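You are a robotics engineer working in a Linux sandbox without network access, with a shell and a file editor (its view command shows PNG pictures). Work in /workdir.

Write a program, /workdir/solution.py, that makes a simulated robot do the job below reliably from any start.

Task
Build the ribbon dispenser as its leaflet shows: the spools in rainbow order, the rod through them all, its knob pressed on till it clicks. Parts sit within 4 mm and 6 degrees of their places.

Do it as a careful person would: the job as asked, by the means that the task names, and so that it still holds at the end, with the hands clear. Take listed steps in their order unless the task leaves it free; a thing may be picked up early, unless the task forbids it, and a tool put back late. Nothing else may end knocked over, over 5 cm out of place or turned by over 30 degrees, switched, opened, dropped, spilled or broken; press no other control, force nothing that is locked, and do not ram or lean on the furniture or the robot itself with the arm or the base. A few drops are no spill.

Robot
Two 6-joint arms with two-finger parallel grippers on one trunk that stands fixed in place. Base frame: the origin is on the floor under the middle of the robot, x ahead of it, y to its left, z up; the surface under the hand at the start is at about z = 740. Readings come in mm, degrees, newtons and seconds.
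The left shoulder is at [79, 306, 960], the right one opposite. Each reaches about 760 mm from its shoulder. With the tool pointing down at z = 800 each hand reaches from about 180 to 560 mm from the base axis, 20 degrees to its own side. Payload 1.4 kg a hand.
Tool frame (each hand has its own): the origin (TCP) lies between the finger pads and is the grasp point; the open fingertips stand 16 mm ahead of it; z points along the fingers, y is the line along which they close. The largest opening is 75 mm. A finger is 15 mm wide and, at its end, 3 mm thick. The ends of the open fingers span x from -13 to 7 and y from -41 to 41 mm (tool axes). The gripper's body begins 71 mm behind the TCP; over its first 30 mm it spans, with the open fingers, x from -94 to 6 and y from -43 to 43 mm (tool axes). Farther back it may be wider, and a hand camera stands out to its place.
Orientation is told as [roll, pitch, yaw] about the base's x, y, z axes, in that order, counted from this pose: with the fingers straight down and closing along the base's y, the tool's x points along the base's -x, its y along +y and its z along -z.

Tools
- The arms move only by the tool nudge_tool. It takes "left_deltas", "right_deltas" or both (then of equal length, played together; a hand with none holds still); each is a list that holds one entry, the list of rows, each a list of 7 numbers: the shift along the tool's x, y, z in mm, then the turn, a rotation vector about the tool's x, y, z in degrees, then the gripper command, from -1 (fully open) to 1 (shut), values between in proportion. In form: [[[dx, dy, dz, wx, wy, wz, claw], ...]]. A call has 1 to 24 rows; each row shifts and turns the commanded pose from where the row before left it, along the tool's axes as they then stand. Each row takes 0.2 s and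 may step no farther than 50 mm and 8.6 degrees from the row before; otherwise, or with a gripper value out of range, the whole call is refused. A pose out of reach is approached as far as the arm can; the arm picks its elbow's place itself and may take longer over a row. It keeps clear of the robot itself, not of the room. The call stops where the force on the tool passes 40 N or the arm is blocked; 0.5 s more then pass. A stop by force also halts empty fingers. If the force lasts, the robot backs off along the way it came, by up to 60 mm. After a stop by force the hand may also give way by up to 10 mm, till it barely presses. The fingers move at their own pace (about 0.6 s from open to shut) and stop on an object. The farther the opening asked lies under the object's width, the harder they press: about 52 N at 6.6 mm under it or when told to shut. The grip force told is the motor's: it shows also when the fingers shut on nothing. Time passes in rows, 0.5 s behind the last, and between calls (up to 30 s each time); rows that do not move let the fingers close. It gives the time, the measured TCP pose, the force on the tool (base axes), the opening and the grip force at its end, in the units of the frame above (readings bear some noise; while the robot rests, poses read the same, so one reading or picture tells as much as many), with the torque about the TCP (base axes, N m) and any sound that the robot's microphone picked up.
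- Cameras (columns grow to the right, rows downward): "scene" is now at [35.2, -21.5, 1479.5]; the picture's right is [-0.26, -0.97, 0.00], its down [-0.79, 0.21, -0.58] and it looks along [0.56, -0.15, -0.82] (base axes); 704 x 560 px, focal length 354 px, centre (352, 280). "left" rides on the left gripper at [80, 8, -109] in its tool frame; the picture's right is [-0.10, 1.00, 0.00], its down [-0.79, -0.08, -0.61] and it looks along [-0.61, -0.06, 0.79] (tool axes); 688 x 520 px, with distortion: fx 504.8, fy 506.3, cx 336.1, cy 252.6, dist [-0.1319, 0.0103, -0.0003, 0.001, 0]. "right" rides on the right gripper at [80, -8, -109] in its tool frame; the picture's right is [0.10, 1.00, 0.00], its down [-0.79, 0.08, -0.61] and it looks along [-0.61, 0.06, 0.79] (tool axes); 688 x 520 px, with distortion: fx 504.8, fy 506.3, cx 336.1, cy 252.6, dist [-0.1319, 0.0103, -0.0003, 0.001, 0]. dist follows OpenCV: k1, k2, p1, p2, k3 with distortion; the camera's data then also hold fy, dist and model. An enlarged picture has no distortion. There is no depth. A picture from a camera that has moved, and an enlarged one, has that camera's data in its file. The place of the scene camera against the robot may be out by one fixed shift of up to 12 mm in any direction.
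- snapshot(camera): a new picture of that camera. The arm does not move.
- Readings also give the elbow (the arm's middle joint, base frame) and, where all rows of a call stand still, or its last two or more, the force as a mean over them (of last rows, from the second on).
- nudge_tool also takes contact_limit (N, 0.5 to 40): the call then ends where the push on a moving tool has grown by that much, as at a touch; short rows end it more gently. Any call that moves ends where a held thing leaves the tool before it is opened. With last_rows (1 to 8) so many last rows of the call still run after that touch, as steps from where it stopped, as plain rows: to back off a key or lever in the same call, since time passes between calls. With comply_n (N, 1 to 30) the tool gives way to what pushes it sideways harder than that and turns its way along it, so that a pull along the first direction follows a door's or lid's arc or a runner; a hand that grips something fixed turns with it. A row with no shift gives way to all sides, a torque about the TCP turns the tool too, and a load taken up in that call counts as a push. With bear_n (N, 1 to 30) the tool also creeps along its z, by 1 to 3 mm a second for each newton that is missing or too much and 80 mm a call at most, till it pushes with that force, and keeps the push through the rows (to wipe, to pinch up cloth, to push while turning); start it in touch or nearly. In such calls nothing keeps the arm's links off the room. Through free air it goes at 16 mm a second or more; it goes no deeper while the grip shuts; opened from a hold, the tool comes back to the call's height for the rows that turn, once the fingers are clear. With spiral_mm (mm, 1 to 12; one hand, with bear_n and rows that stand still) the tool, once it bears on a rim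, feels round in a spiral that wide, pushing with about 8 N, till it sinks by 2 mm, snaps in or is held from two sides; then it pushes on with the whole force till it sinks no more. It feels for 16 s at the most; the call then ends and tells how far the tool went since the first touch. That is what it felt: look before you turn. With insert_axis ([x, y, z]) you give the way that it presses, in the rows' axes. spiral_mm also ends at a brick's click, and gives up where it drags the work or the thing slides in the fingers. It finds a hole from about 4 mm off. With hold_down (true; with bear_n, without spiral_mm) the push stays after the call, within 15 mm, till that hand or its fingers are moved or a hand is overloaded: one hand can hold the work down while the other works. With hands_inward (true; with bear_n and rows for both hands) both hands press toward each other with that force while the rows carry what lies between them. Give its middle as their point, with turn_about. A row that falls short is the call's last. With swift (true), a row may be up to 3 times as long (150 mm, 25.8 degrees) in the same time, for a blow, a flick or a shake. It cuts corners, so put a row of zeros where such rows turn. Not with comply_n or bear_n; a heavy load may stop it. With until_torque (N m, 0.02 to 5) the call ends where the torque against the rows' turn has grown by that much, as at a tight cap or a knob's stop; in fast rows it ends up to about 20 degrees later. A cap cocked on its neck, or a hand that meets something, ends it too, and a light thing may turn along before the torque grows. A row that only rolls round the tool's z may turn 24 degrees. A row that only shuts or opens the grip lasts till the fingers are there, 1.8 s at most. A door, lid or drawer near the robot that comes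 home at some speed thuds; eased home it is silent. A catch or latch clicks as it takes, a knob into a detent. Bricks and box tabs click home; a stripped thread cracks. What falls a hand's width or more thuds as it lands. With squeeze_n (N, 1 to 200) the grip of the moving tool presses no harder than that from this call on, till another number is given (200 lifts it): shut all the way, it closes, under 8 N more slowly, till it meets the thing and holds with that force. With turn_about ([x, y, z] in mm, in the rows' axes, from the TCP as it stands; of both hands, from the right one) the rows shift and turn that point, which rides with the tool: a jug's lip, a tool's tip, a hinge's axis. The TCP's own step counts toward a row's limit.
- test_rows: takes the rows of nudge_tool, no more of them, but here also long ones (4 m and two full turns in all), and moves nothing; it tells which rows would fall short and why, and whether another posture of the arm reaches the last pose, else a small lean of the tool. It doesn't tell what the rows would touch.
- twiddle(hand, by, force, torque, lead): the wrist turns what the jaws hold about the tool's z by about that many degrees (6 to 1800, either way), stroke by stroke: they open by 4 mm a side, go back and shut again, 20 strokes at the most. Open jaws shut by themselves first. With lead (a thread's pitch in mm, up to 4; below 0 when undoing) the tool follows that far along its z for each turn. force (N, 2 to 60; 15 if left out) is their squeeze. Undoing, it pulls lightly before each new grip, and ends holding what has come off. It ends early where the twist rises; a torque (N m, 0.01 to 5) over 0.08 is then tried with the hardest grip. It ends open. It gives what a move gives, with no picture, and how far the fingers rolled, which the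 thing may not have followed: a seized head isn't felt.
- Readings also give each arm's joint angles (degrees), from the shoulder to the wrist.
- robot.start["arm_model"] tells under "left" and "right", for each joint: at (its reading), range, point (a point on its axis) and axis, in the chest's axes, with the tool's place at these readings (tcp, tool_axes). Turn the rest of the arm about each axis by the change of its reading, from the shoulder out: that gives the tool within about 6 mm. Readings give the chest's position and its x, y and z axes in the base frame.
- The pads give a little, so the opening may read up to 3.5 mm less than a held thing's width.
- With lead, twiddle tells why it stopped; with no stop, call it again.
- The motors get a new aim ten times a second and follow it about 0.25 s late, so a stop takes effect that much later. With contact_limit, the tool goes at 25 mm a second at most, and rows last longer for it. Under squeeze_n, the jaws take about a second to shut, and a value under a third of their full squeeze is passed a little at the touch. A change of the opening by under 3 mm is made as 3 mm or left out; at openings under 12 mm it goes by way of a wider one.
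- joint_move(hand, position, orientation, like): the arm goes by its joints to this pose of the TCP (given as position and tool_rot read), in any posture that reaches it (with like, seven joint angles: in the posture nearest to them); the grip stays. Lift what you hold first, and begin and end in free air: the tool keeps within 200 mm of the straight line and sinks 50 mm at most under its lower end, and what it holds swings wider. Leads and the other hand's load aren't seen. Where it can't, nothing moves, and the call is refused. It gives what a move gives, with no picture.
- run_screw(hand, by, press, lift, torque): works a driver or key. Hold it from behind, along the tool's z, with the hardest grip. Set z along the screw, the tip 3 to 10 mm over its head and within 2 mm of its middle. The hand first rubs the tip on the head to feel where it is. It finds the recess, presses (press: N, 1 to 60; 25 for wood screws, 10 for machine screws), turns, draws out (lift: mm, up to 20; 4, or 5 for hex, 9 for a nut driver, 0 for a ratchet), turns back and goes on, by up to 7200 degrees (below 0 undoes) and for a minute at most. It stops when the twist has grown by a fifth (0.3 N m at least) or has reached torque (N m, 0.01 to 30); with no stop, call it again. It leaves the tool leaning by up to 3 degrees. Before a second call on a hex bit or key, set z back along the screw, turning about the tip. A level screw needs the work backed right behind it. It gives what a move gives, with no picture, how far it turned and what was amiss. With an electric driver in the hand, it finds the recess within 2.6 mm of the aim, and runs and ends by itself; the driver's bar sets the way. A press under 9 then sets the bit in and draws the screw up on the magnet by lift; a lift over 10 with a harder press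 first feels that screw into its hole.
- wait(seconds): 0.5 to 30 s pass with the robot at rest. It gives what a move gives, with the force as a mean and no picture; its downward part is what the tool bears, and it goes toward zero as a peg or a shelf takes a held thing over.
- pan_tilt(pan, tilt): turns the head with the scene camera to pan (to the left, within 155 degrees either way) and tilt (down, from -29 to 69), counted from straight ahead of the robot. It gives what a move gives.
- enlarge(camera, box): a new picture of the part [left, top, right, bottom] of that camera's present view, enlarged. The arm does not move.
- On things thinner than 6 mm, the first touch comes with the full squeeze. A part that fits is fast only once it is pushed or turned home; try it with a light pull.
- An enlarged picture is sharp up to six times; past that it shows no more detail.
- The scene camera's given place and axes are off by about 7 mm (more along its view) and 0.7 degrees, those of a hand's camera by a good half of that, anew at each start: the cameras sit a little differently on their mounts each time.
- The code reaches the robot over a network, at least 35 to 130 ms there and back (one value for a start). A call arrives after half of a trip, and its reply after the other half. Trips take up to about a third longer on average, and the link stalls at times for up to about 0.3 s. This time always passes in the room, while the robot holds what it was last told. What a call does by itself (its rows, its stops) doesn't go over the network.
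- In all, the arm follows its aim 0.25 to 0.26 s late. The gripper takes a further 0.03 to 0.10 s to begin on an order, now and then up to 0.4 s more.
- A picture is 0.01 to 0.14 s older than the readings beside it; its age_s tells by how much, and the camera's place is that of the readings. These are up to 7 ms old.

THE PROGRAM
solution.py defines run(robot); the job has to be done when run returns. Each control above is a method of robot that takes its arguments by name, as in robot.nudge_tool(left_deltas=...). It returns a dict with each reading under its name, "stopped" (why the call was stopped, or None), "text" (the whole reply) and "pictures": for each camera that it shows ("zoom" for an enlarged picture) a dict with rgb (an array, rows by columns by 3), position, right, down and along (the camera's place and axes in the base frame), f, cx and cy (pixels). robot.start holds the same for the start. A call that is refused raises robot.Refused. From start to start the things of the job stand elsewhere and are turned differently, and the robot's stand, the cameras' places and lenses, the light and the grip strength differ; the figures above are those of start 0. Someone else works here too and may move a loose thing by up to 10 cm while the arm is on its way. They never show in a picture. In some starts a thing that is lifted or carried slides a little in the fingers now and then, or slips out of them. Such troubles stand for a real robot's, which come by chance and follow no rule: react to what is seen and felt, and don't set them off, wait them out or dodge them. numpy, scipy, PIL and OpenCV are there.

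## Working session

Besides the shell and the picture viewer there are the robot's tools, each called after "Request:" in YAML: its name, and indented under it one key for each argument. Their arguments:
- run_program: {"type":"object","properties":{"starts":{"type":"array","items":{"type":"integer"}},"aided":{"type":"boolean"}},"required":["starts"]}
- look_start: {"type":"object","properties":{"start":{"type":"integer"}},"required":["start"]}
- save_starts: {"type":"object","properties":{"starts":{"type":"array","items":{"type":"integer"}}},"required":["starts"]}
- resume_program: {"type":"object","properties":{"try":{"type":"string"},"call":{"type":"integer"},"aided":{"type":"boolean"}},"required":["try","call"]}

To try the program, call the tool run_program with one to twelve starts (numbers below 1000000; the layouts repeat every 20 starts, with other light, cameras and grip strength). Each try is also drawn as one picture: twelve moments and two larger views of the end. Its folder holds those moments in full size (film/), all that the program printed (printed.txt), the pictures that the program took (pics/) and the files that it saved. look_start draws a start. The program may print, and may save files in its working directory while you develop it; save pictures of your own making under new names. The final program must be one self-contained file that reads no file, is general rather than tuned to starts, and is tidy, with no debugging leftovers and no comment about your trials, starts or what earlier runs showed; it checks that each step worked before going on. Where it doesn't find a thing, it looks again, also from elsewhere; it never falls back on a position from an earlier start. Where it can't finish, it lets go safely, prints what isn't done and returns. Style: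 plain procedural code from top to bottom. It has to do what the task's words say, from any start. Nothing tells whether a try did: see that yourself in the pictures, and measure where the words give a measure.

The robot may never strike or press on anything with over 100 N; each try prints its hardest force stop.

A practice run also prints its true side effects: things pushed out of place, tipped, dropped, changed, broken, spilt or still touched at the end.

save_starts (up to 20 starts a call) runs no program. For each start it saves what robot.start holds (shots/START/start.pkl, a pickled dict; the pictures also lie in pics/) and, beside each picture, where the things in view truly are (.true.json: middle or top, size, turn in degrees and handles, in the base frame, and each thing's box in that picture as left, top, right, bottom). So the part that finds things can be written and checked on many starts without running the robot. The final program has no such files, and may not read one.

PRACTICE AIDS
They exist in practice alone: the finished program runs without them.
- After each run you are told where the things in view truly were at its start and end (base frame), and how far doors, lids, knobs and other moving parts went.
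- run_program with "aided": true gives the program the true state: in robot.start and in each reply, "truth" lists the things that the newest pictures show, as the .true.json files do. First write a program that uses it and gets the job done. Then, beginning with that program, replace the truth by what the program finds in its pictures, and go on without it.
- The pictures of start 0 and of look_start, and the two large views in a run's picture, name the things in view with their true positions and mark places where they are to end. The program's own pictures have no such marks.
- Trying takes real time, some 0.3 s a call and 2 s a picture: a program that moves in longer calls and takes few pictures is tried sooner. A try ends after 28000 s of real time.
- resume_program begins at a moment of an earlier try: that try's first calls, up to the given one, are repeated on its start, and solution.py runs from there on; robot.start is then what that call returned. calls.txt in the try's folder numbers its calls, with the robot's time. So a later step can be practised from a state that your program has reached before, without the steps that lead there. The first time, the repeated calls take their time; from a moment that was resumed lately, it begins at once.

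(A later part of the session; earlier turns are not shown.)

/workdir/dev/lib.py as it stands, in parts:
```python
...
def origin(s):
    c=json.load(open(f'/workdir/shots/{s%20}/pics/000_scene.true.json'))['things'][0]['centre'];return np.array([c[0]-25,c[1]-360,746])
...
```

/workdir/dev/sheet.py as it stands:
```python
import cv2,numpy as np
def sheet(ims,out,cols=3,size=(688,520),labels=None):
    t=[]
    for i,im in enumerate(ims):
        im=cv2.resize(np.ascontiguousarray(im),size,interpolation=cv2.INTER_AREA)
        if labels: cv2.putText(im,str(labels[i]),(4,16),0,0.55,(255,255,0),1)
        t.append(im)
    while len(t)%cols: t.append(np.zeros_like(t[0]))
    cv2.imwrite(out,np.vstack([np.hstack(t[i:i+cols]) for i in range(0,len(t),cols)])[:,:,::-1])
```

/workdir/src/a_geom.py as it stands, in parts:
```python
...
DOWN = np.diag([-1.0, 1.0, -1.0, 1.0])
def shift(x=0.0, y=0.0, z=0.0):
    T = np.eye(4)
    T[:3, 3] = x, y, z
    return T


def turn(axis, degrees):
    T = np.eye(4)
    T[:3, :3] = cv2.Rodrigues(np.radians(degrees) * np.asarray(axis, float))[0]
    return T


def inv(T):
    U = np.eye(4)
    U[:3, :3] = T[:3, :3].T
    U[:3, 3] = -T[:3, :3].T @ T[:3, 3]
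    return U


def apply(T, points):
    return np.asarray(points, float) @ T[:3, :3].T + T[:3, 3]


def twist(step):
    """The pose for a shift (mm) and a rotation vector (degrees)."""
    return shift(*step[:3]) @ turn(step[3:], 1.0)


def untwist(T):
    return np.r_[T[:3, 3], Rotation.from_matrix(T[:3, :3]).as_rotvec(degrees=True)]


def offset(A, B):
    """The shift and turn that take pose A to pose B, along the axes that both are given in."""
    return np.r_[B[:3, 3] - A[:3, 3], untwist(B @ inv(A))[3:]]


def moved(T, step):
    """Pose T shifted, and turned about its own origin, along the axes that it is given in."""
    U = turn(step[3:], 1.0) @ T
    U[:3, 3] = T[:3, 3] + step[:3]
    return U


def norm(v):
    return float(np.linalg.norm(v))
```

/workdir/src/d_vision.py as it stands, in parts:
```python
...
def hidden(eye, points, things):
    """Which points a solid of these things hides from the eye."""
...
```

```bash
cd /workdir; cat src/d_vision.py; cat dev/lib.py; cat dev/kin.py; cat dev/t7.py
```

```text
# ---------------------------------------------------------------- pictures and edge fitting

def make_view(picture):
    """A picture without distortion, with its pinhole data and the camera's pose as the robot tells it."""
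    rgb = picture["rgb"].astype(np.float32)
    f, cx, cy = picture["f"], picture["cx"] - 0.5, picture["cy"] - 0.5
    valid = np.ones(rgb.shape[:2], np.uint8)
    if "dist" in picture:
        lens = np.array([[f, 0, cx], [0, picture["fy"], cy], [0, 0, 1]])
        cx, cy = cx + 30, cy + 20
        maps = cv2.initUndistortRectifyMap(lens, np.array(picture["dist"]), None,
                                           np.array([[f, 0, cx], [0, f, cy], [0, 0, 1]]),
                                           (rgb.shape[1] + 60, rgb.shape[0] + 40), cv2.CV_32FC1)
        rgb = cv2.remap(rgb, *maps, cv2.INTER_CUBIC, borderMode=cv2.BORDER_REPLICATE)
        valid = cv2.remap(valid, *maps, cv2.INTER_NEAREST)
    valid = cv2.erode(valid, np.ones((9, 9), np.uint8), borderValue=0)
    told = shift(*picture["position"])
    told[:3, :3] = Rotation.from_matrix(np.c_[picture["right"], picture["down"], picture["along"]]).as_matrix()
    rgb = cv2.GaussianBlur(rgb, (0, 0), 0.7)
    return {"rgb": rgb, "tone": np.log(np.maximum(rgb, 0) + 25), "valid": valid, "f": f, "centre": np.array([cx, cy]),
            "told": told, "pose": told.copy()}


def project(view, points):
    """Pixels of points that are given in the camera's frame."""
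    return view["f"] * points[..., :2] / np.maximum(points[..., 2:], 1e-3) + view["centre"]


def pixel_values(image, pixels):
    """The image at the nearest pixels; zero outside of it."""
    u, v = np.rint(np.clip(pixels[..., 0], -1, 9999)).astype(int), np.rint(np.clip(pixels[..., 1], -1, 9999)).astype(int)
    inside = (u >= 0) & (v >= 0) & (u < image.shape[1]) & (v < image.shape[0])
    values = image[np.where(inside, v, 0), np.where(inside, u, 0)]
    values[~inside] = 0
    return values


def hidden(eye, points, things):
    """Which points a solid of these things hides from the eye."""
    result = np.zeros(len(points), bool)
    for thing in things:
        back = inv(thing["pose"])
        start = apply(back, eye)
        rays = apply(back, points) - start
        length = np.linalg.norm(rays, axis=1)
        rays /= length[:, None]
        for planes, middle, radius, _ in thing["shape"]["solids"]:
            along = rays @ (middle - start)
            near = np.flatnonzero((norm(middle - start) ** 2 - along ** 2 < radius ** 2) & (along < length + radius) & ~result)
            if len(near):
                slope = rays[near] @ planes[:, :3].T
                reach = -(planes[:, :3] @ start + planes[:, 3] + 0.04) / np.where(np.abs(slope) < 1e-9, 1e-9, slope)
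                enter = np.where(slope <= -1e-9, reach, 0).max(1)
                leave = np.where(slope > -1e-9, reach, 1e9).min(1)
                result[near] = (enter < leave) & (enter < length[near] - 0.2)
    return result


def thing_edges(thing, eye):
    """Points along a thing's edges and along the outlines of its round parts, with their directions."""
    shape = thing["shape"]
    points, tangents, line = [shape["points"]], [shape["tangents"]], [shape["line"]]
    x, _, z = apply(inv(thing["pose"]), eye)
    for radius, y0, y1 in shape["drums"]:
        if np.hypot(x, z) > radius:
            ys = np.linspace(y0, y1, round((y1 - y0) / 2) + 2)[1:-1]
            for angle in np.arctan2(z, x) + np.array([-1, 1]) * np.arccos(radius / np.hypot(x, z)):
                points.append(radius * np.array([np.cos(angle), 0, np.sin(angle)]) + ys[:, None] * Y)
                tangents.append(np.tile(Y, (len(ys), 1)))
                line.append(np.zeros(len(ys), bool))
    return apply(thing["pose"], np.vstack(points)), np.vstack(tangents) @ thing["pose"][:3, :3].T, np.concatenate(line)


def visible_edges(view, things, others=(), margin=0):
    """The edges of these things that the view should show."""
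    eye = view["pose"][:3, 3]
    points, tangents, line = (np.concatenate(c) for c in zip(*[thing_edges(thing, eye) for thing in things]))
    local = apply(inv(view["pose"]), points)
    pixels = project(view, local)
    size = np.array(view["valid"].shape[::-1])
    keep = (local[:, 2] > 25) & np.all((pixels > -margin) & (pixels < size + margin), axis=1)
    keep &= np.abs(np.sum(tangents * (points - eye), axis=1)) < 0.97 * np.linalg.norm(local, axis=1)
    keep[keep] = ~hidden(eye, points[keep], [*things, *others])
    return points[keep], tangents[keep], line[keep]


def edge_pixels(view, points, tangents):
    """Pixels of edge points and the unit normals of the edges in the picture."""
    back = inv(view["pose"])
    pixels = project(view, apply(back, points))
    along = project(view, apply(back, points + 0.1 * tangents)) - pixels
    along /= np.linalg.norm(along, axis=1, keepdims=True) + 1e-12
    return pixels, np.c_[-along[:, 1], along[:, 0]]


def find_edges(view, pixels, normals, line, reach):
    """Up to four edges (or bright lines) across each pixel's normal: their distances and their strengths."""
    steps = np.arange(-reach - 3, reach + 4)
    along = np.c_[normals[:, 1], -normals[:, 0]] * np.where(line, 2.5, 0.8)[:, None]
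    profile = 0
    for side in range(-2, 3):
        where = ((pixels + side * along)[:, None] + steps[:, None] * normals[:, None]).astype(np.float32)
        profile = profile + cv2.remap(view["tone"], where, None, cv2.INTER_LINEAR, borderMode=cv2.BORDER_REPLICATE) / 5
    step = np.linalg.norm(profile[:, 3:-1] - profile[:, 1:-3], axis=2) / 0.07
    grey = profile.mean(2)
    ridge = np.minimum(grey[:, 2:-2] - grey[:, :-4], grey[:, 2:-2] - grey[:, 4:])
    crest = (grey[:, 2:-2] - (grey[:, :-4] + grey[:, 4:]) / 2) / 0.015
    response = np.where(line[:, None], crest, step)
    before, here, after = response[:, :-2], response[:, 1:-1], response[:, 2:]
    peak = (here >= before) & (here > after) & (here > 0.6) & (~line[:, None] | (ridge[:, 1:-1] > 0))
    place = steps[3:-3] + 0.5 * (before - after) / np.minimum(before - 2 * here + after, -1e-6)
    strength = np.where(peak, here, 0)
    best = np.argsort(-strength, axis=1)[:, :4]
    strength = np.take_along_axis(strength, best, 1)
    strength *= strength > 0.25 * strength[:, :1]
    strength *= pixel_values(view["valid"], pixels)[:, None]
    return np.where(strength > 0, np.take_along_axis(place, best, 1), 1e3), strength


def edge_slopes(view, points, normals, pose, is_camera):
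    """How far edge pixels move along their normals for small steps of a pose along its own axes."""
    back = inv(view["pose"])
    local = apply(back, points)
    pull = np.c_[normals, -np.sum(normals * local[:, :2], axis=1) / local[:, 2]] * view["f"] / local[:, 2:]
    if is_camera:
        pull = -pull
    pull = pull @ (back @ pose)[:3, :3]
    return np.c_[pull, np.radians(np.cross(apply(inv(pose), points), pull))]


def settle_fit(slopes, places, weight, stiffness, astray, scales):
    """The robust least-squares step that lays predicted edges on found ones, held back by a prior."""
    step = np.zeros(len(astray))
    for scale in scales:
        gaps = places - (slopes @ step)[:, None]
        nearest = np.abs(gaps).argmin(1)[:, None]
        gap, place = np.take_along_axis(gaps, nearest, 1)[:, 0], np.take_along_axis(places, nearest, 1)[:, 0]
        trust = weight * np.exp(-0.5 * np.minimum(gap / scale, 9) ** 2) * (np.abs(gap) < 4 * scale) / max(scale, 1) ** 2
        information = (slopes.T * trust) @ slopes
        step = np.linalg.solve(information + stiffness, (slopes.T * trust) @ place - stiffness @ astray)
    return step, gap, information


def stiffness_of(sigma):
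    sigma = np.asarray(sigma, float)
    return np.diag(sigma ** -2.0) if sigma.ndim == 1 else np.linalg.inv(sigma)


def fit(views, subject, things, others, sigma, prior=None, reaches=(10, 5, 3)):
    """Refine the pose of a view or of a thing from the edges of the things; tell how well they match."""
    prior = subject["pose"] if prior is None else prior
    stiffness = stiffness_of(sigma)
    result = {"match": 0.0, "count": 0, "score": 0.0, "information": np.zeros((6, 6))}
    for reach in reaches:
        parts = []
        for view in views:
            points, tangents, line = visible_edges(view, things, [*others, *view.get("cover", [])])
            pixels, normals = edge_pixels(view, points, tangents)
            keep = pixel_values(view["valid"], pixels) > 0
            if keep.any():
                places, _ = find_edges(view, pixels[keep], normals[keep], line[keep], reach)
                parts.append((edge_slopes(view, points[keep], normals[keep], subject["pose"], subject is view), places, line[keep]))
        if not parts:
            return result
        slopes, places, line = (np.concatenate(c) for c in zip(*parts))
        step, gap, information = settle_fit(slopes, places, np.where(line, 0.3, 1.0), stiffness,
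                                            untwist(inv(prior) @ subject["pose"]), np.geomspace(reach / 2, 0.8, 8))
        subject["pose"] = subject["pose"] @ twist(step)
        hit = np.exp(-0.5 * np.minimum(np.abs(gap), 9) ** 2)
        weight = np.where(line, 0.3, 1.0)
        result = {"match": float(hit @ weight / weight.sum()), "count": float(weight.sum()), "score": float(hit @ weight),
                  "information": information}
    return result


def edge_maps(view):
    """Half-size maps of how edge-like the picture is across each of eight directions."""
    if "maps" not in view:
        tone = cv2.resize(view["tone"], None, fx=0.5, fy=0.5, interpolation=cv2.INTER_AREA)
        du, dv = cv2.Sobel(tone, -1, 1, 0) / 4, cv2.Sobel(tone, -1, 0, 1) / 4
        uu, vv, uv = (du * du).sum(2), (dv * dv).sum(2), (du * dv).sum(2)
        size, direction = np.sqrt(uu + vv), np.arctan2(2 * uv, uu - vv) / 2
        size = size / (size + 0.2) * (size > 0.7 * cv2.dilate(size, np.ones((3, 3), np.uint8)))
        size *= cv2.resize(view["valid"], size.shape[::-1], interpolation=cv2.INTER_NEAREST)
        maps = [size * np.cos(direction - k * np.pi / 8) ** 12 for k in range(8)]
        view["maps"] = np.array([cv2.GaussianBlur(cv2.dilate(m, np.ones((2, 2), np.uint8)), (0, 0), 1.0) for m in maps], np.float32)
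    return view["maps"]


def best_slide(view, pixels, normals, reach):
    """The slide in the picture, within reach, that lays these edge pixels best on edges; and its score."""
    half = int(reach / 2)
    pad = 2 * half + 1
    if view.get("padded", (None,))[0] != pad:
        view["padded"] = pad, np.pad(edge_maps(view), ((0, 0), (pad, pad), (pad, pad)))
    windows = np.lib.stride_tricks.sliding_window_view(view["padded"][1], (pad, pad), axis=(1, 2))
    u, v = (np.clip(np.rint(pixels[:, k] / 2) + pad - half, 0, windows.shape[2 - k] - 1).astype(int) for k in (0, 1))
    total = windows[np.rint(np.arctan2(normals[:, 1], normals[:, 0]) * 8 / np.pi).astype(int) % 8, v, u].mean(0)
    row, column = np.unravel_index(total.argmax(), total.shape)
    return 2.0 * np.array([column - half, row - half]), float(total.max())


def search(view, subject, things, others, sigma, reach, tries=60, keep=5):
    """Like fit, for a pose that is known only roughly: many guesses are slid over the picture first."""
    prior, stiffness, is_camera = subject["pose"], stiffness_of(sigma), subject is view
    points, tangents, line = visible_edges(view, things, [*others, *view.get("cover", [])], reach / 2)
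    stride = np.count_nonzero(~line) // 300 + 1
    points, tangents = points[~line][::stride], tangents[~line][::stride]
    guesses = [(0.0, prior)]
    spread = np.linalg.cholesky(np.linalg.inv(stiffness))
    for draw in np.random.default_rng(0).normal(size=(tries if len(points) > 10 else 0, 6)):
        pose, carry, slide, score = prior @ twist(spread @ draw), np.eye(4), None, 0.0
        wanted = edge_pixels(dict(view, pose=prior) if is_camera else view, points, tangents)[0]
        for _ in range(2):
            for _ in range(2):
                subject["pose"], carry = pose, np.eye(4) if is_camera else pose @ inv(prior)
                there = apply(carry, points)
                pixels = project(view, apply(inv(view["pose"]), there))
                slopes = np.array([edge_slopes(view, there, np.tile(n, (len(there), 1)), pose, is_camera).mean(0) for n in np.eye(2)])
                gain = np.linalg.solve(stiffness + slopes.T @ slopes * 4, slopes.T * 4)
                pose = pose @ twist(gain @ (wanted - pixels).mean(0))
            subject["pose"], carry = pose, np.eye(4) if is_camera else pose @ inv(prior)
            if slide is None:
                pixels, normals = edge_pixels(view, apply(carry, points), tangents @ carry[:3, :3].T)
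                slide, score = best_slide(view, pixels, normals, reach)
                wanted = pixels + slide
        guesses.append((score, pose))
    results = []
    for _, pose in [guesses[0], *sorted(guesses[1:], key=lambda guess: -guess[0])[:keep]]:
        subject["pose"] = pose
        results.append((fit([view], subject, things, others, sigma, prior, (16, 10, 5, 3)), subject["pose"]))
    result, subject["pose"] = max(results, key=lambda r: r[0]["score"] * r[0]["match"])
    return result
import glob,pickle,json,sys,time
for f in sorted(glob.glob('/workdir/src/[a-y]_*.py')): exec(compile(open(f).read(),f,'exec'))
from sheet import sheet
np.set_printoptions(precision=2,suppress=True,linewidth=200)
def overlay(view,things,others=(),scale=1,col=(0,255,0),im=None):
    if im is None: im=cv2.resize(np.clip(view['rgb'],0,255).astype(np.uint8),None,fx=scale,fy=scale,interpolation=cv2.INTER_CUBIC)
    p,t,l=visible_edges(view,things,others)
    px,n=edge_pixels(view,p,t)
    for (u,v),ll in zip((px+.5)*scale-.5,l): cv2.circle(im,(int(u*16),int(v*16)),10,(255,0,255) if ll else col,-1,cv2.LINE_AA,4)
    return im
def tool_of(r,h):
    T=shift(*r[h+'_position']);T[:3,:3]=Rotation.from_euler('xyz',r[h+'_tool_rot'],degrees=True).as_matrix();return T@DOWN
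def kit0():
    T=lambda k,x,y,z:dict(kind=k,shape=SHAPES[k],pose=shift(x,y,z))
    return [T('board',0,0,0),T('mat',-35,0,0)]+[T('plate',25,y,0) for y in (360,315)]+[T('divider',x,y,0) for x,y in ((70,260),(70,215),(70,170),(-25,260),(-25,215))]+[T('spool',x,y,28) for x in (-30,70) for y in (-200,-270,-340)]+[T('rod',-135,-9,16),T('rail',-110,-265,0),T('rail',-160,-265,0),T('knob',-110,200,12)]
def origin(s):
    c=json.load(open(f'/workdir/shots/{s%20}/pics/000_scene.true.json'))['things'][0]['centre'];return np.array([c[0]-25,c[1]-360,746])
MOUNT0={"left":twist([80.1,7.9,-108.9,-28.45,-31.35,91.78]),"right":twist([80.1,-7.9,-108.7,-30.56,-27.70,81.11])}
import numpy as np, pickle
from scipy.spatial.transform import Rotation as Rot
R0=np.diag([-1.,1,-1])
def rv(v): return Rot.from_rotvec(v).as_matrix()
def rpy(r,p,y): return Rot.from_euler('xyz',[r,p,y],degrees=True).as_matrix()@R0
def fk(m,q):
    R=np.eye(3);t=np.array([0,0,960.]);P=[];A=[]
    for i in range(7):
        if i==2: continue
        a=np.array(m['axis'][i]);a=a/np.linalg.norm(a);p=np.array(m['point'][i])
        P.append(R@p+t);A.append(R@a)
        r=rv(a*np.radians(q[i]-m['at'][i]))
        t=t+R@(p-r@p);R=R@r
    return R@np.array(m['tcp'])+t,R@np.array(m['tool_axes']).T,np.array(P),np.array(A)
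def ik(m,p,R,q=None):
    q=np.array(m['at'] if q is None else q,float);lo,hi=np.array(m['range']).T
    idx=[0,1,3,4,5,6]
    for it in range(80):
        t,r,P,A=fk(m,q)
        e=np.r_[p-t,200*Rot.from_matrix(R@r.T).as_rotvec()]
        if np.linalg.norm(e)<0.1: break
        J=np.vstack([np.cross(A,t-P).T,200*A.T])
        d=np.linalg.solve(J.T@J+30*np.eye(6),J.T@e)
        d*=min(1,0.3/np.abs(d).max())
        q[idx]+=np.degrees(d);q=np.clip(q,lo,hi)
    return q,np.linalg.norm(e)
if __name__=='__main__':
    M=pickle.load(open('../shots/0/start.pkl','rb'))['arm_model']
    np.set_printoptions(precision=0,suppress=True,linewidth=200)
    for p in [(545,-170),(495,-220),(445,-220),(545,-120),(495,-190),(545,-140),(445,-190),(590,100),(545,290),(345,145),(395,340)]:
        print(p)
        for pit in (0,15,30,45,60,75):
            q,e=ik(M['left'],np.array([*p,825.]),rpy(0,-pit,0))
            print('   ',pit,q,round(e,1))
from lib import *
from kin import fk,ik
O=pickle.load(open('o7.pkl','rb'));M=pickle.load(open('../shots/4/start.pkl','rb'))['arm_model'];org=origin(4)
def feats(h,q,told):
    t,R,P,A=fk(M[h],q);p=told[:3,3]+org
    J=np.vstack([np.radians(np.cross(A,p-P).T),A.T])
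    Rt=told[:3,:3]
    B=np.zeros((6,6));B[:3,:3]=np.eye(3);B[3:,3:]=np.eye(3);B[:3,3:]=np.radians(np.cross(np.eye(3),told[:3,3]).T)
    T=np.zeros((6,6));T[:3,:3]=Rt;T[3:,3:]=Rt
    lev=J[2]/np.radians(300)
    return J,B,T,J*lev,np.linalg.norm(t-p)
for h in ('right','left'):
    D=[o for o in O if o[1]==h and o[0] in('big','limit') and o[6]['match']>.7]
    F=[feats(h,o[4],o[2]) for o in D];Yv=np.array([offset(o[2],o[3]) for o in D]);print(h,'fk err',np.round([f[4] for f in F],1))
    for name,sg in dict(joint=(3,0,0,0,0,0),jb=(3,10,1,0,0,0),jbt=(3,10,1,5,1,0),all=(3,10,1,10,3,1),bt=(0,10,4,5,3,0),wide=(3,20,4,20,3,1)).items():
        s=np.r_[[sg[0]]*6,[sg[1]]*3,[sg[2]]*3,[sg[3]]*3,[sg[4]]*3,[sg[5]]*6]
        H=[np.hstack(f[:4])*s for f in F];w=1/np.array([.8,.8,.5,.12,.12,.15]);res=[]
        for k in range(len(D)+1):
            A=np.vstack([H[i]*w[:,None] for i in range(len(D)) if i!=k]);y=np.concatenate([Yv[i]*w for i in range(len(D)) if i!=k])
            x=np.linalg.solve(A.T@A+np.eye(len(s)),A.T@y)
            if k<len(D): res.append(Yv[k]-H[k]@x)
        print(name,np.sqrt(np.mean(np.square(res),0)),(x*s).round(1))
```

View /workdir/start0/pics/000_scene.png

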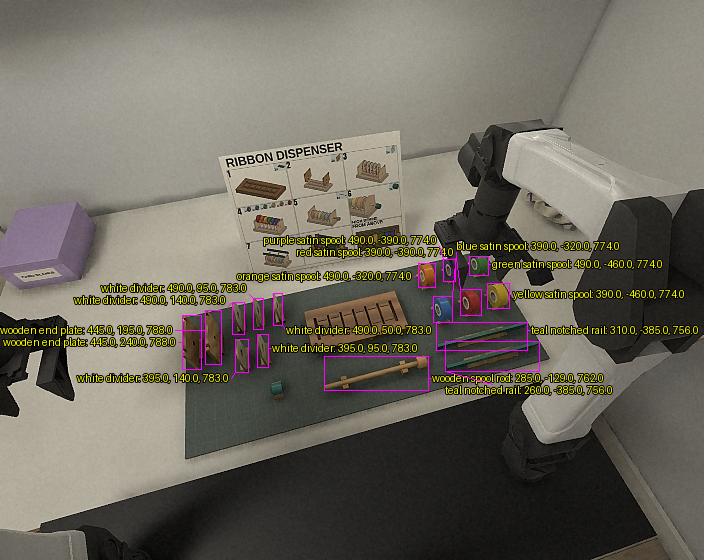

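```bash
cd /workdir; cat solution.py; cat dev/t6.py; cat dev/sheet.py; ls runs runs/007*; python3 -c "
import pickle
s=pickle.load(open('shots/0/start.pkl','rb'));print(s.keys());print(s['arm_model']['right']);print({k:(v if k!='rgb' else v.shape) for k,v in s['pictures']['scene'].items()})"; cat shots/18/pics/000_scene.true.json | head -c 1500
```

```text
import numpy as np, json, time, pickle
from scipy.spatial.transform import Rotation as Rot
R0=np.diag([-1.,1,-1])
def rpy(r,p,y): return Rot.from_euler('xyz',[r,p,y],degrees=True).as_matrix()@R0
S={}
def go(robot,h,p,R,g=-1):
    for k in range(2):
        r=S['r'];p0=np.array(r[h+'_position']);Ra=rpy(*r[h+'_tool_rot'])
        w=Rot.from_matrix(Ra.T@R).as_rotvec();d=np.array(p)-p0
        if k and np.linalg.norm(d)<5: break
        n=int(max(np.linalg.norm(d)/30,np.degrees(np.linalg.norm(w))/7)+1)
        rows=[]
        for i in range(n):
            Ri=Ra@Rot.from_rotvec(w*i/n).as_matrix()
            rows.append([*(Ri.T@d/n),*np.degrees(w/n),g])
        rows=np.array(rows).tolist()
        for i in range(0,n,24): S['r']=robot.nudge_tool(**{h+'_deltas':[rows[i:i+24]]})
    r=S['r'];0 and print(h,p,r[h+'_position'],r['stopped'],r['text'][:150] if not r['text'].startswith('clock') else '')
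L=[]
def shot(robot,cam,tag,boxes=()):
    r=robot.snapshot(camera=cam);L.append((tag,cam,r['pictures'][cam],{k:v for k,v in S['r'].items() if k!='pictures'}))
    for b in boxes:
        r=robot.enlarge(camera=cam,box=b);L.append((tag+'z',cam,r['pictures']['zoom'],{k:v for k,v in S['r'].items() if k!='pictures'}))


def run(robot):
    S['r']=robot.start
    rng=np.random.default_rng(1)
    shot(robot,'left','c');shot(robot,'right','c')
    for i in range(16):
        p=(rng.uniform(360,480),rng.uniform(-350,-30),rng.uniform(870,900))
        R=rpy(0,-rng.uniform(10,40),0) if i%4<2 else rpy(rng.uniform(10,40),0,0)@R0@rpy(0,0,90)
        go(robot,'right',p,R);shot(robot,'right','big')
    go(robot,'right',(490,-70,850),rpy(0,-25,0))
    for i in range(30):
        d=rng.normal(size=6)*[1,1,1,.3,.3,.3]*(1 if i%3 else 4)
        S['r']=robot.nudge_tool(right_deltas=[[[*d,-1]]]);shot(robot,'right','small');L[-1][3]['d']=d
    go(robot,'right',(400,-70,900),rpy(0,0,0));go(robot,'right',(400,-220,900),rpy(0,0,0),1);go(robot,'right',(425,-200,790),rpy(0,0,0),1)
    def st(tag,rows,pic=False,**k):
        r=S['r']=robot.nudge_tool(right_deltas=[[x+[1] for x in rows]],**k)
        print(tag,r['clock'],r['right_position'],r['right_tool_rot'],r['right_ft_force'],r.get('right_mean force'),r['stopped'],r['text'].split('clock')[0])
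        if pic: shot(robot,'right',tag)
    Zr=[0]*6
    st('limit',[[0,0,10,0,0,0]]*4,True,contact_limit=4)
    st('still',[Zr]*3)
    for i in range(4): st('down2',[[0,0,2,0,0,0],Zr,Zr],True)
    for i in range(3): st('side2',[[0,2,0,0,0,0],Zr,Zr],True)
    for i in range(4): st('up4',[[0,0,-4,0,0,0],Zr,Zr],True)
    st('bear',[Zr]*8,True,bear_n=5)
    st('still',[Zr]*3)
    st('up',[[0,0,-10,0,0,0],Zr,Zr],True)
    go(robot,'right',(400,-220,900),rpy(0,0,0));go(robot,'right',(250,-450,950),rpy(0,0,0))
    for i in range(12):
        p=(rng.uniform(400,480),rng.uniform(-30,250),rng.uniform(890,920))
        R=rpy(0,-rng.uniform(10,35),0) if i%4<2 else rpy(-rng.uniform(10,30),0,0)@R0@rpy(0,0,-90)
        go(robot,'left',p,R);shot(robot,'left','big')
    pickle.dump(L,open('data.pkl','wb'))
from lib import *
L=pickle.load(open('d7.pkl','rb'));K=shift(*-origin(4));W=kit0();M={};out=[]
for tag,h,pic,r in L:
    v=make_view(pic)
    if tag=='c':
        v['pose']=MOUNT0[h];print(search(v,v,[dict(shape=finger_outline(r[h+'_width']),pose=np.eye(4))],[],[3,3,5,.3,.3,.3],40,20,3)['match']);M[h]=v['pose'];E=np.eye(4);continue
    told=K@v['told']@inv(MOUNT0[h])
    v['pose']=told@(E if tag!='big' else np.eye(4))@M[h]
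    v['cover']=[dict(shape=gripper_shape(r[h+'_width']),pose=v['pose']@inv(M[h]))]
    # cover rides with the camera: mask instead
    uu,vv=np.meshgrid(np.arange(0,v['valid'].shape[1],4),np.arange(0,v['valid'].shape[0],4))
    P=np.c_[(np.c_[uu.ravel(),vv.ravel()]-v['centre'])/v['f'],np.ones(uu.size)]*400
    hid=hidden(v['pose'][:3,3],apply(v['pose'],P),v.pop('cover')).reshape(uu.shape).astype(np.uint8)
    v['valid']=v['valid']*(1-cv2.dilate(cv2.resize(hid,v['valid'].shape[::-1],interpolation=cv2.INTER_NEAREST),np.ones((11,11),np.uint8)))
    t=time.time()
    res=search(v,v,W,[],[10,10,10,2,2,2],70,40,4) if tag in('big','limit') else fit([v],v,W,[],[3,3,3,1,1,1],reaches=(16,8,4,3))
    true=v['pose']@inv(M[h]);E=inv(told)@true
    out.append((tag,h,told,true,np.array(r[h+'_joint angles']),r,res))
    if tag!='small': print(tag,h,told[:3,3].round(1),offset(told,true),round(res['match'],2),int(res['count']),(told[:3,3]-apply(K,r[h+'_position'])).round(1))
pickle.dump(out,open('o7.pkl','wb'))
S=[o for o in out if o[0]=='small']
e=np.array([offset(o[2],o[3]) for o in S]);print('small: E std',e.std(0),'step std',np.diff(e,axis=0).std(0))
d=np.array([untwist(inv(a[3])@b[3])-b[5]['d'] for a,b in zip(S,S[1:])]);print('true motion - asked',d.std(0))
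d=np.array([untwist(inv(a[2])@b[2])-b[5]['d'] for a,b in zip(S,S[1:])]);print('told motion - asked',d.std(0))
print(e[:12])
import cv2,numpy as np
def sheet(ims,out,cols=3,size=(688,520),labels=None):
    t=[]
    for i,im in enumerate(ims):
        im=cv2.resize(np.ascontiguousarray(im),size,interpolation=cv2.INTER_AREA)
        if labels: cv2.putText(im,str(labels[i]),(4,16),0,0.55,(255,255,0),1)
        t.append(im)
    while len(t)%cols: t.append(np.zeros_like(t[0]))
    cv2.imwrite(out,np.vstack([np.hstack(t[i:i+cols]) for i in range(0,len(t),cols)])[:,:,::-1])
runs:
002_start0
003_start0
004_start0
005_start4
006_start4
007_start4

runs/007_start4:
calls.txt
data.pkl
film
film.png
pics
printed.txt
solution.py
dict_keys(['stopped', 'text', 'clock', 'left_position', 'left_tool_rot', 'left_ft_force', 'left_wrist_torque', 'left_width', 'left_gripper_force', 'left_joint angles', 'left_elbow', 'right_position', 'right_tool_rot', 'right_ft_force', 'right_wrist_torque', 'right_width', 'right_gripper_force', 'right_joint angles', 'right_elbow', 'chest position', 'chest axes', 'head pan, tilt', 'pictures', 'arm_model'])
{'at': [-5.49, 10.2, 0.0, 96.19, 73.61, 89.82, -5.79], 'range': [[-148.0, 173.0], [-88.0, 118.0], [0.0, 0.0], [2.0, 175.0], [-88.0, 88.0], [2.0, 178.0], [-118.0, 118.0]], 'point': [[60.0, -300.0, -40.9], [79.9, -301.9, 0.0], [79.9, -301.9, 0.0], [126.4, -306.4, 259.8], [377.2, -330.4, 248.3], [416.6, -334.2, 174.3], [377.3, -330.4, 139.0]], 'axis': [[0.0, 0.0, 1.0], [0.0956, 0.9954, 0.0], [0.0, 0.0, 0.0], [0.0956, 0.9954, 0.0], [0.0956, 0.9954, 0.0], [-0.9954, 0.0956, -0.0001], [0.0004, 0.003, -1.0]], 'slides': [False, False, False, False, False, False, False], 'tcp': [333.3, -330.2, 8.0], 'tool_axes': [[-1.0, -0.0053, -0.0004], [-0.0053, 1.0, 0.003], [0.0004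, 0.003, -1.0]]}
{'position': array([  35.2,  -21.5, 1479.5]), 'right': array([-0.2566, -0.9665,  0.    ]), 'down': array([-0.7893,  0.2095, -0.5772]), 'along': array([ 0.5579, -0.1481, -0.8166]), 'f': 353.6, 'cx': 352.0, 'cy': 280.0, 'age_s': 0.04, 'rgb': (560, 704, 3)}
{"time_s": 0.0, "things": [{"name": "wooden end plate", "centre": [395.0, 290.0, 788.0], "size": [6.0, 96.0, 84.0], "yaw": -90.0, "tilt": 0, "foot_top_z": [746.0, 830.0], "box": [158, 272, 180, 326]}, {"name": "wooden end plate", "centre": [395.0, 245.0, 788.0], "size": [6.0, 96.0, 84.0], "yaw": -90.0, "tilt": 0, "foot_top_z": [746.0, 830.0], "box": [179, 268, 200, 320]}, {"name": "white divider", "centre": [440.0, 190.0, 783.0], "size": [4.0, 56.0, 74.0], "yaw": -90.0, "tilt": 0, "foot_top_z": [746.0, 820.0]}, {"name": "white divider", "centre": [440.0, 145.0, 783.0], "size": [4.0, 56.0, 74.0], "yaw": -90.0, "tilt": 0, "foot_top_z": [746.0, 820.0], "box": [232, 264, 242, 286]}, {"name": "white divider", "centre": [440.0, 100.0, 783.0], "size": [4.0, 56.0, 74.0], "yaw": -90.0, "tilt": 0, "foot_top_z": [746.0, 820.0], "box": [250, 257, 261, 282]}, {"name": "white divider", "centre": [345.0, 190.0, 783.0], "size": [4.0, 56.0, 74.0], "yaw": -90.0, "tilt": 0, "foot_top_z": [746.0, 820.0], "box": [212, 297, 227, 328]}, {"name": "white divider", "centre": [345.0, 145.0, 783.0], "size": [4.0, 56.0, 74.0], "yaw": -90.0, "tilt": 0, "foot_top_z": [746.0, 820.0], "box": [236, 291, 247, 323]}, {"name": "red satin spool", "centre": [340.0, -340.0, 774.0], "size": [56.0, 56.0, 22.0], "yaw": 180.0, "tilt": 90, "foot_top_z": [746.0, 802.0], "box": [437, 247, 457, 272]}, {"name": "orange satin spool", "centre": [440.0, -270.0, 774.0], "size": [56.0, 56.0, 22.0], "yaw": 180.0, "tilt": 90, "foo
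```

```bash
cd /workdir; cat > src/c_arm.py <<'EOF'


# ---------------------------------------------------------------- the arms: reach, and where the tools truly are

HANDS = ("left", "right")
SIDE = {"left": 1, "right": -1}
OTHER = {"left": "right", "right": "left"}
TOLD_MOUNT = {"left": twist([80.1, 7.9, -108.9, -28.45, -31.35, 91.78]),
              "right": twist([80.1, -7.9, -108.7, -30.56, -27.70, 81.11])}

# The readings are off by: joint zeros, a shift and turn of the arm's foot and of its tool, sag, and a local rest.
LOCAL_ERROR = np.array([1.2, 1.2, 0.6, 0.25, 0.25, 0.3])
ARM_ERROR = np.r_[[3.0] * 6, [8.0] * 3, [0.7] * 3, [4.0] * 3, [1.0] * 3, [1.0] * 6, LOCAL_ERROR]


def told_tool(reading, hand):
    pose = shift(*reading[hand + "_position"])
    pose[:3, :3] = Rotation.from_euler("xyz", reading[hand + "_tool_rot"], degrees=True).as_matrix()
    return pose @ DOWN


def new_arm(start, hand):
    model, joints = start["arm_model"][hand], [0, 1, 3, 4, 5, 6]
    points, axes = np.array(model["point"])[joints] + start["chest position"], np.array(model["axis"])[joints]
    points[4:] = points[4] + axes[4] * (axes[4] @ (points[5] - points[4]))
    tool = told_tool(start, hand)
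    return {"points": points, "axes": axes, "tool": tool, "at": np.array(model["at"])[joints],
            "range": np.array(model["range"])[joints], "aim": tool, "lag": np.zeros(6), "claw": -1.0,
            "errors": np.zeros(len(ARM_ERROR)), "doubt": np.diag(ARM_ERROR ** 2), "mount": TOLD_MOUNT[hand],
            "held": None}


def posture(arm, tool):
    """The joints' points and axes for a told pose of the tool, and how much room is left to their limits."""
    points, axes = arm["points"], arm["axes"]
    carry = tool @ inv(arm["tool"])
    wrist, out = apply(carry, points[5]) - points[0], np.cross(axes[1], Z)
    swing = np.degrees(np.arctan2(np.cross(out, wrist)[2], out @ wrist))
    swung = turn(Z, swing)[:3, :3]
    basis = np.c_[axes[1], axes[4], np.cross(axes[1], axes[4])]
    nod, wag, roll = Rotation.from_matrix(basis.T @ swung.T @ carry[:3, :3] @ basis).as_euler("XYZ")
    flat = (points - points[0]) @ (Z + 1j * out)
    upper, fore, hand = np.diff(flat[1:5])
    span = wrist @ (Z + 1j * swung @ out) - flat[1] - hand * np.exp(1j * nod)
    bend = np.arccos(np.clip((abs(span) ** 2 - abs(upper) ** 2 - abs(fore) ** 2) / (2 * abs(upper * fore)), -1, 1))
    elbow = bend - np.angle(fore / upper)
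    lift = np.angle(span / (upper + fore * np.exp(1j * elbow)))
    angles = arm["at"] + np.r_[swing, np.degrees([lift, elbow, nod - lift - elbow, wag, -roll])]
    room = min((angles - arm["range"][:, 0]).min(), (arm["range"][:, 1] - angles).min(), abs(upper) + abs(fore) - abs(span) - 5)
    flat = flat[1] + np.array([-flat[1], 0, upper * np.exp(1j * lift), span, *[span + hand * np.exp(1j * nod)] * 2])
    across = swung @ axes[1]
    return {"points": points[0] + np.outer(flat.real, Z) + np.outer(flat.imag, swung @ out), "angles": angles, "room": room,
            "axes": np.array([Z, across, across, across, turn(across, np.degrees(nod))[:3, :3] @ swung @ axes[4], carry[:3, :3] @ axes[5]])}


def error_slopes(job, hand, told):
    """How the tool's true pose depends on the arm's errors, for a told pose in the kit's frame."""
    joints = posture(job[hand], job["kit"] @ told)
    back = inv(job["kit"])
    axes = joints["axes"] @ back[:3, :3].T
    by_joint = np.vstack([np.radians(np.cross(axes, told[:3, 3] - apply(back, joints["points"]))).T, axes.T])
    by_foot = np.eye(6)
    by_foot[:3, 3:] = np.radians(np.cross(np.eye(3), told[:3, 3])).T
    return np.hstack([by_joint, by_foot, both_parts(told), by_joint * by_joint[2] / np.radians(300), np.eye(6)])


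def told_now(job, hand):
    return inv(job["kit"]) @ told_tool(job["reading"], hand)


def tool_now(job, hand):
    """The best guess of the tool's true pose, in the kit's frame."""
    told = told_now(job, hand)
    return moved(told, error_slopes(job, hand, told) @ job[hand]["errors"])


def told_for(job, hand, pose):
    """What the robot will tell, in its own frame, when the tool truly has this pose."""
    told = pose
    for _ in range(2):
        told = moved(pose, -error_slopes(job, hand, told) @ job[hand]["errors"])
    return job["kit"] @ told


def forget_local_error(arm, travel):
    keep = np.r_[np.ones(len(ARM_ERROR) - 6), np.full(6, 0.9 * np.exp(-travel / 80))]
    arm["errors"] = arm["errors"] * keep
    arm["doubt"] = arm["doubt"] * np.outer(keep, keep) + np.diag((1 - keep ** 2) * ARM_ERROR ** 2)


def learn_error(job, hand, seen, noise):
    """Take a measured pose of the tool into the arm's error model (a Kalman filter)."""
    arm, told = job[hand], told_now(job, hand)
    slopes = error_slopes(job, hand, told)
    gain = arm["doubt"] @ slopes.T @ np.linalg.inv(slopes @ arm["doubt"] @ slopes.T + noise)
    arm["errors"] = arm["errors"] + gain @ (offset(told, seen) - slopes @ arm["errors"])
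    doubt = arm["doubt"] - gain @ slopes @ arm["doubt"]
    arm["doubt"] = (doubt + doubt.T) / 2
EOF
cat >> src/a_geom.py <<'EOF'


def both_parts(T):
    """Takes a shift and turn along a pose's own axes to the axes that the pose is given in."""
    return np.kron(np.eye(2), T[:3, :3])
EOF
cat > dev/t8.py <<'EOF'
from lib import *
O=pickle.load(open('o7.pkl','rb'));S0=pickle.load(open('../shots/4/start.pkl','rb'))
arm=new_arm(S0,'right');j=[0,1,3,4,5,6]
for o in O[:4]:
    p=posture(arm,told_tool(o[5],'right'));print(p['angles']-o[4][j],p['room'],p['points'][2]-o[5]['right_elbow'])
S=[o for o in O if o[0]=='small']
K=shift(*origin(4))
aim=K@S[0][2];prev=None
for o in S[1:]:
    aim=aim@twist(o[5]['d']);qa=posture(arm,aim)['angles'];q=posture(arm,K@o[2])['angles']
    if prev is not None: print('dq',qa-prev,'lag',q-qa,offset(aim,K@o[2])[:3])
    prev=qa
EOF
cd dev; python3 t8.py
```

```text
[-0.   -0.17  0.3  -0.79  0.37 -0.31] 63.630479781771214 [-0.46 -0.25 -0.39]
[-0.04 -0.14  0.24 -0.61  0.19 -0.1 ] 53.90703288059129 [-0.31 -0.02 -0.41]
[ 0.02  0.15 -0.12  0.6   0.3  -0.3 ] 15.29730228340378 [ 0.06  0.44 -0.19]
[ 0.    0.03 -0.09  0.28  0.   -0.09] 41.41806822547774 [-0.06 -0.04  0.13]
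dq [ 0.04 -0.53  0.7  -0.3   0.05  0.24] lag [-0.12  0.62 -0.92  0.51 -0.03 -0.21] [ 1.88 -0.16 -0.81]
dq [-0.29 -0.34 -0.58  2.09  0.48 -0.8 ] lag [ 0.    0.93 -0.64  0.31 -0.09 -0.09] [ 0.25  0.37 -4.56]
dq [ 0.11  0.3  -0.43  0.34  0.24  0.11] lag [ 0.01  0.66 -0.24  0.07 -0.3  -0.17] [-0.62  0.61 -4.27]
dq [ 0.18 -0.1  -0.34  0.46  0.02 -0.26] lag [-0.07  0.71 -0.18 -0.12 -0.07  0.08] [ 0.37 -0.17 -4.7 ]
dq [-0.62  0.38  0.05  0.11 -0.69  1.01] lag [ 0.25  0.34 -0.65  0.29  0.26 -0.12] [0.74 1.85 0.35]
dq [ 0.15 -0.13 -0.09  0.46  0.54 -0.02] lag [ 0.15  0.48 -0.55 -0.09 -0.03 -0.2 ] [ 1.5   2.19 -0.98]
dq [-0.01  0.09  0.04 -0.13  0.   -0.23] lag [ 0.1   0.4  -0.57  0.01 -0.05 -0.01] [ 1.48  1.95 -0.39]
dq [ 0.73 -0.84  2.52 -2.42  2.65 -2.49] lag [-0.09  1.12 -1.12  0.89 -0.14  0.06] [ 0.4  -0.14 -4.01]
dq [ 0.22  0.07 -0.26  0.26 -0.34 -0.04] lag [-0.09  0.78 -0.55  0.17  0.17 -0.01] [ 1.26 -0.68 -3.54]
dq [-0.13  0.13 -0.18  0.05 -0.19 -0.17] lag [-0.    0.79 -0.76  0.6   0.3  -0.16] [ 0.54 -0.83 -2.8 ]
dq [ 0.14 -1.07  0.96 -1.13  0.57 -1.5 ] lag [-0.1   1.4  -1.56  1.25 -0.26 -0.13] [ 0.61  0.11 -4.42]
dq [ 0.14 -0.28  0.63 -0.38  0.24  0.05] lag [-0.19  0.82 -0.74  0.37 -0.22 -0.11] [ 1.28 -0.43 -3.18]
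dq [ 0.23 -0.2   0.18  0.    0.38 -0.12] lag [-0.1   1.01 -0.9   0.36 -0.29  0.07] [ 1.32  0.82 -3.97]
dq [-0.82  1.1  -0.88 -0.71 -1.72 -3.41] lag [ 0.21  0.27 -0.74  0.51  0.15 -0.13] [0.57 1.8  1.26]
dq [ 0.02  0.03 -0.1   0.08 -0.19  0.23] lag [ 0.1   0.49 -0.83  0.6   0.2  -0.05] [ 0.79  0.69 -0.17]
dq [ 0.19  0.02  0.12 -0.19 -0.08  0.14] lag [ 0.1   0.57 -1.16  0.88  0.33  0.07] [1.34 0.75 0.71]
dq [-0.76  0.19 -0.36  0.36 -2.51 -1.32] lag [ 0.28  0.36 -0.59  0.29  0.34  0.05] [ 0.44  1.9  -0.07]
dq [ 0.07  0.55 -0.77  0.32  0.15 -0.2 ] lag [ 0.1  -0.02 -0.01  0.01  0.17  0.2 ] [-0.15  0.54  0.25]
dq [ 0.19 -0.6   1.05 -0.46 -0.16 -0.29] lag [ 0.15  0.58 -1.    0.64  0.08 -0.19] [ 0.99  1.57 -0.06]
dq [ 0.49 -1.79  4.94 -5.9   2.25 -0.11] lag [-0.18  1.17 -1.01  0.68 -0.2  -0.17] [ 0.91 -0.69 -5.  ]
dq [ 0.12  0.14 -0.27 -0.11  0.31  0.59] lag [-0.17  0.9  -0.7   0.56  0.04 -0.23] [ 0.58 -1.68 -4.24]
dq [-0.09 -0.38  0.92 -0.63 -0.23 -0.48] lag [-0.02  0.86 -0.78  0.39  0.18 -0.11] [ 1.25 -0.11 -3.21]
dq [ 0.18 -1.92  3.95 -2.57  0.88 -0.26] lag [-0.02  0.96 -0.96  0.77 -0.03  0.17] [ 0.36  0.3  -3.5 ]
dq [-0.03 -0.2   0.03  0.07 -0.12 -0.15] lag [-0.02  0.77 -0.65  0.31 -0.05 -0.03] [ 0.82  0.4  -3.06]
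dq [-0.07  0.04  0.11 -0.23 -0.11 -0.28] lag [ 0.02  0.73 -0.75  0.55  0.05  0.11] [ 0.51  0.45 -2.44]
dq [-1.17 -0.86  1.8  -2.45 -1.6  -0.92] lag [ 0.27  1.06 -0.98  0.75  0.55  0.11] [ 0.06  0.9  -3.99]
dq [ 0.1  -0.3   0.08  0.35  0.14 -0.31] lag [-0.04  0.82 -0.7   0.36 -0.14 -0.02] [ 0.81  0.52 -3.3 ]
dq [-0.02 -0.37  0.46 -0.14  0.03  0.03] lag [ 0.01  0.93 -0.93  0.52 -0.15 -0.  ] [ 1.03  1.14 -3.11]
```

```bash
cd /workdir; python3 - <<'EOF'
import re
p='src/c_arm.py';s=open(p).read()
s=s.replace('''def told_now(job, hand):
    return inv(job["kit"]) @ told_tool(job["reading"], hand)
''','''def told_now(job, hand):
    return inv(job["kit"]) @ job[hand]["told"]
''').replace('"aim": tool, "lag"','"told": tool, "aim": tool, "lag"')
open(p,'w').write(s)
p='src/d_vision.py';s=open(p).read()
s=s.replace('[*others, *view.get("cover", [])]','others')
s=s.replace('''    keep[keep] = ~hidden(eye, points[keep], [*things, *others])''','''    riders = [dict(thing, pose=view["pose"] @ thing["pose"]) for thing in view["riders"]]
    keep[keep] = ~hidden(eye, points[keep], [*riders, *things, *others])''')
s=s.replace('"told": told, "pose": told.copy()}','"told": told, "pose": told.copy(), "riders": []}')
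open(p,'w').write(s)
EOF
cat >> src/a_geom.py <<'EOF'


def doubt_at(doubt, frame, pose):
    """A doubt (sigmas or a covariance) about steps of one frame, as the covariance of steps of a pose fixed to it."""
    link = inv(pose) @ frame
    spread = both_parts(link)
    spread[:3, 3:] = np.radians(np.cross(link[:3, 3], link[:3, :3].T)).T
    return spread @ (np.diag(np.square(doubt)) if np.ndim(doubt) == 1 else doubt) @ spread.T


def lifted(T, height):
    return shift(0, 0, height) @ T


def tool_pose(position, yaw=0.0, lean=(0.0, 0.0)):
    """A tool that points down, turned about the vertical and then leaned about x and y."""
    return shift(*position) @ turn([*lean, 0], 1.0) @ turn(Z, yaw) @ DOWN


def tool_numbers(T):
    """The position, yaw and lean of a tool's pose, as one row."""
    axis = np.cross(-Z, T[:3, 2])
    lean = axis * np.degrees(np.arctan2(norm(axis), -T[2, 2])) / max(norm(axis), 1e-9)
    upright = turn(lean, -1.0) @ T @ DOWN
    return np.r_[T[:3, 3], np.degrees(np.arctan2(upright[1, 0], upright[0, 0])), lean[:2]]
EOF
cat > src/e_motion.py <<'EOF'


# ---------------------------------------------------------------- moving

FAST, SLOW, CREEP = (35.0, 6.0), (8.0, 2.5), (2.0, 0.8)


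def take_reading(job, reading):
    job["reading"] = reading
    for hand in HANDS:
        job[hand]["told"] = told_tool(reading, hand)


def width_of(job, hand):
    return job["reading"][hand + "_width"]


def path_through(start, aims, pace):
    """Poses no farther apart than the pace (mm, degrees), from a start through these aims."""
    path = []
    for aim in aims:
        first, last = tool_numbers(start), tool_numbers(aim)
        count = int(max(norm((last - first)[:3]) / pace[0], norm((last - first)[3:]) / pace[1])) + 1
        shares = np.arange(1, count + 1) / count
        if pace == FAST and count > 1:
            shares = np.r_[0.3 / count, shares[:-1], 1 - 0.4 / count, 1 - 0.1 / count, 1]
        path += [tool_pose(row[:3], row[3], row[4:]) for row in first + np.outer(shares, last - first)]
        start = aim
    return path


def drive(job, paths, **options):
    """Lead the commanded poses of one or both hands along paths; tell whether they got to the end."""
    length = max(len(path) for path in paths.values())
    for first in range(0, length, 24):
        rows = {}
        for hand, path in paths.items():
            arm, rows[hand + "_deltas"] = job[hand], [[]]
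            for k in range(first, min(first + 24, length)):
                aim = path[min(k, len(path) - 1)]
                rows[hand + "_deltas"][0].append([*untwist(inv(arm["aim"]) @ aim).tolist(), arm["claw"]])
                forget_local_error(arm, norm(offset(arm["aim"], aim) * [1, 1, 1, 3, 3, 3]))
                arm["aim"] = aim
        take_reading(job, job["robot"].nudge_tool(**rows, **options))
        remark = job["reading"]["text"].split("clock")[0]
        if job["reading"]["stopped"] or "stopped" in remark or "short" in remark:
            for hand in paths:
                job[hand]["aim"] = moved(job[hand]["told"], job[hand]["lag"])
            return False
    return True


def aim_for(job, hand, pose):
    return moved(told_for(job, hand, pose), job[hand]["lag"])


def travel(job, routes, pace=FAST):
    """Take one or both tools through true poses in free air; tell whether they arrived."""
    paths = {hand: path_through(job[hand]["aim"], [aim_for(job, hand, pose) for pose in poses], pace)
             for hand, poses in routes.items()}
    arrived = drive(job, paths)
    for hand in routes:
        job[hand]["lag"] = np.clip(offset(job[hand]["told"], job[hand]["aim"]), -20, 20)
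    return arrived


def set_opening(job, hand, width, **options):
    job[hand]["claw"] = float(np.clip(1 - width / 37.5, -1, 1))
    drive(job, {hand: [job[hand]["aim"]] * 2}, **options)
EOF
cat > dev/build.sh <<'EOF'
#!/bin/bash
# build.sh [extra dev file]: concatenates src into solution.py
cd /workdir; cat src/[a-y]_*.py $@ > solution.py; python3 -m py_compile solution.py && wc -l solution.py
EOF
chmod +x dev/build.sh
cat > dev/z_survey.py <<'EOF'

import pickle,os
def run(robot):
    job={"robot":robot,"kit":np.eye(4),**{h:new_arm(robot.start,h) for h in HANDS}}
    take_reading(job,robot.start)
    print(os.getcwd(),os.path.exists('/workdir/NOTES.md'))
    L={'start':robot.start}
    print(travel(job,{h:[tool_pose((200,SIDE[h]*560,980),SIDE[h]*40)] for h in HANDS}),job['reading']['text'][:100])
    robot.pan_tilt(pan=0,tilt=62)
    L['full']=robot.snapshot(camera='scene')['pictures']['scene']
    L['zoom']=[robot.enlarge(camera='scene',box=b)['pictures']['zoom'] for b in ([130,150,370,400],[340,150,600,400])]
    L['left']=robot.snapshot(camera='left')['pictures']['left']
    L['right']=robot.snapshot(camera='right')['pictures']['right']
    L['r']=job['reading']
    pickle.dump(L,open('data.pkl','wb'))
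EOF
dev/build.sh dev/z_survey.py
```

```text
685 solution.py
```

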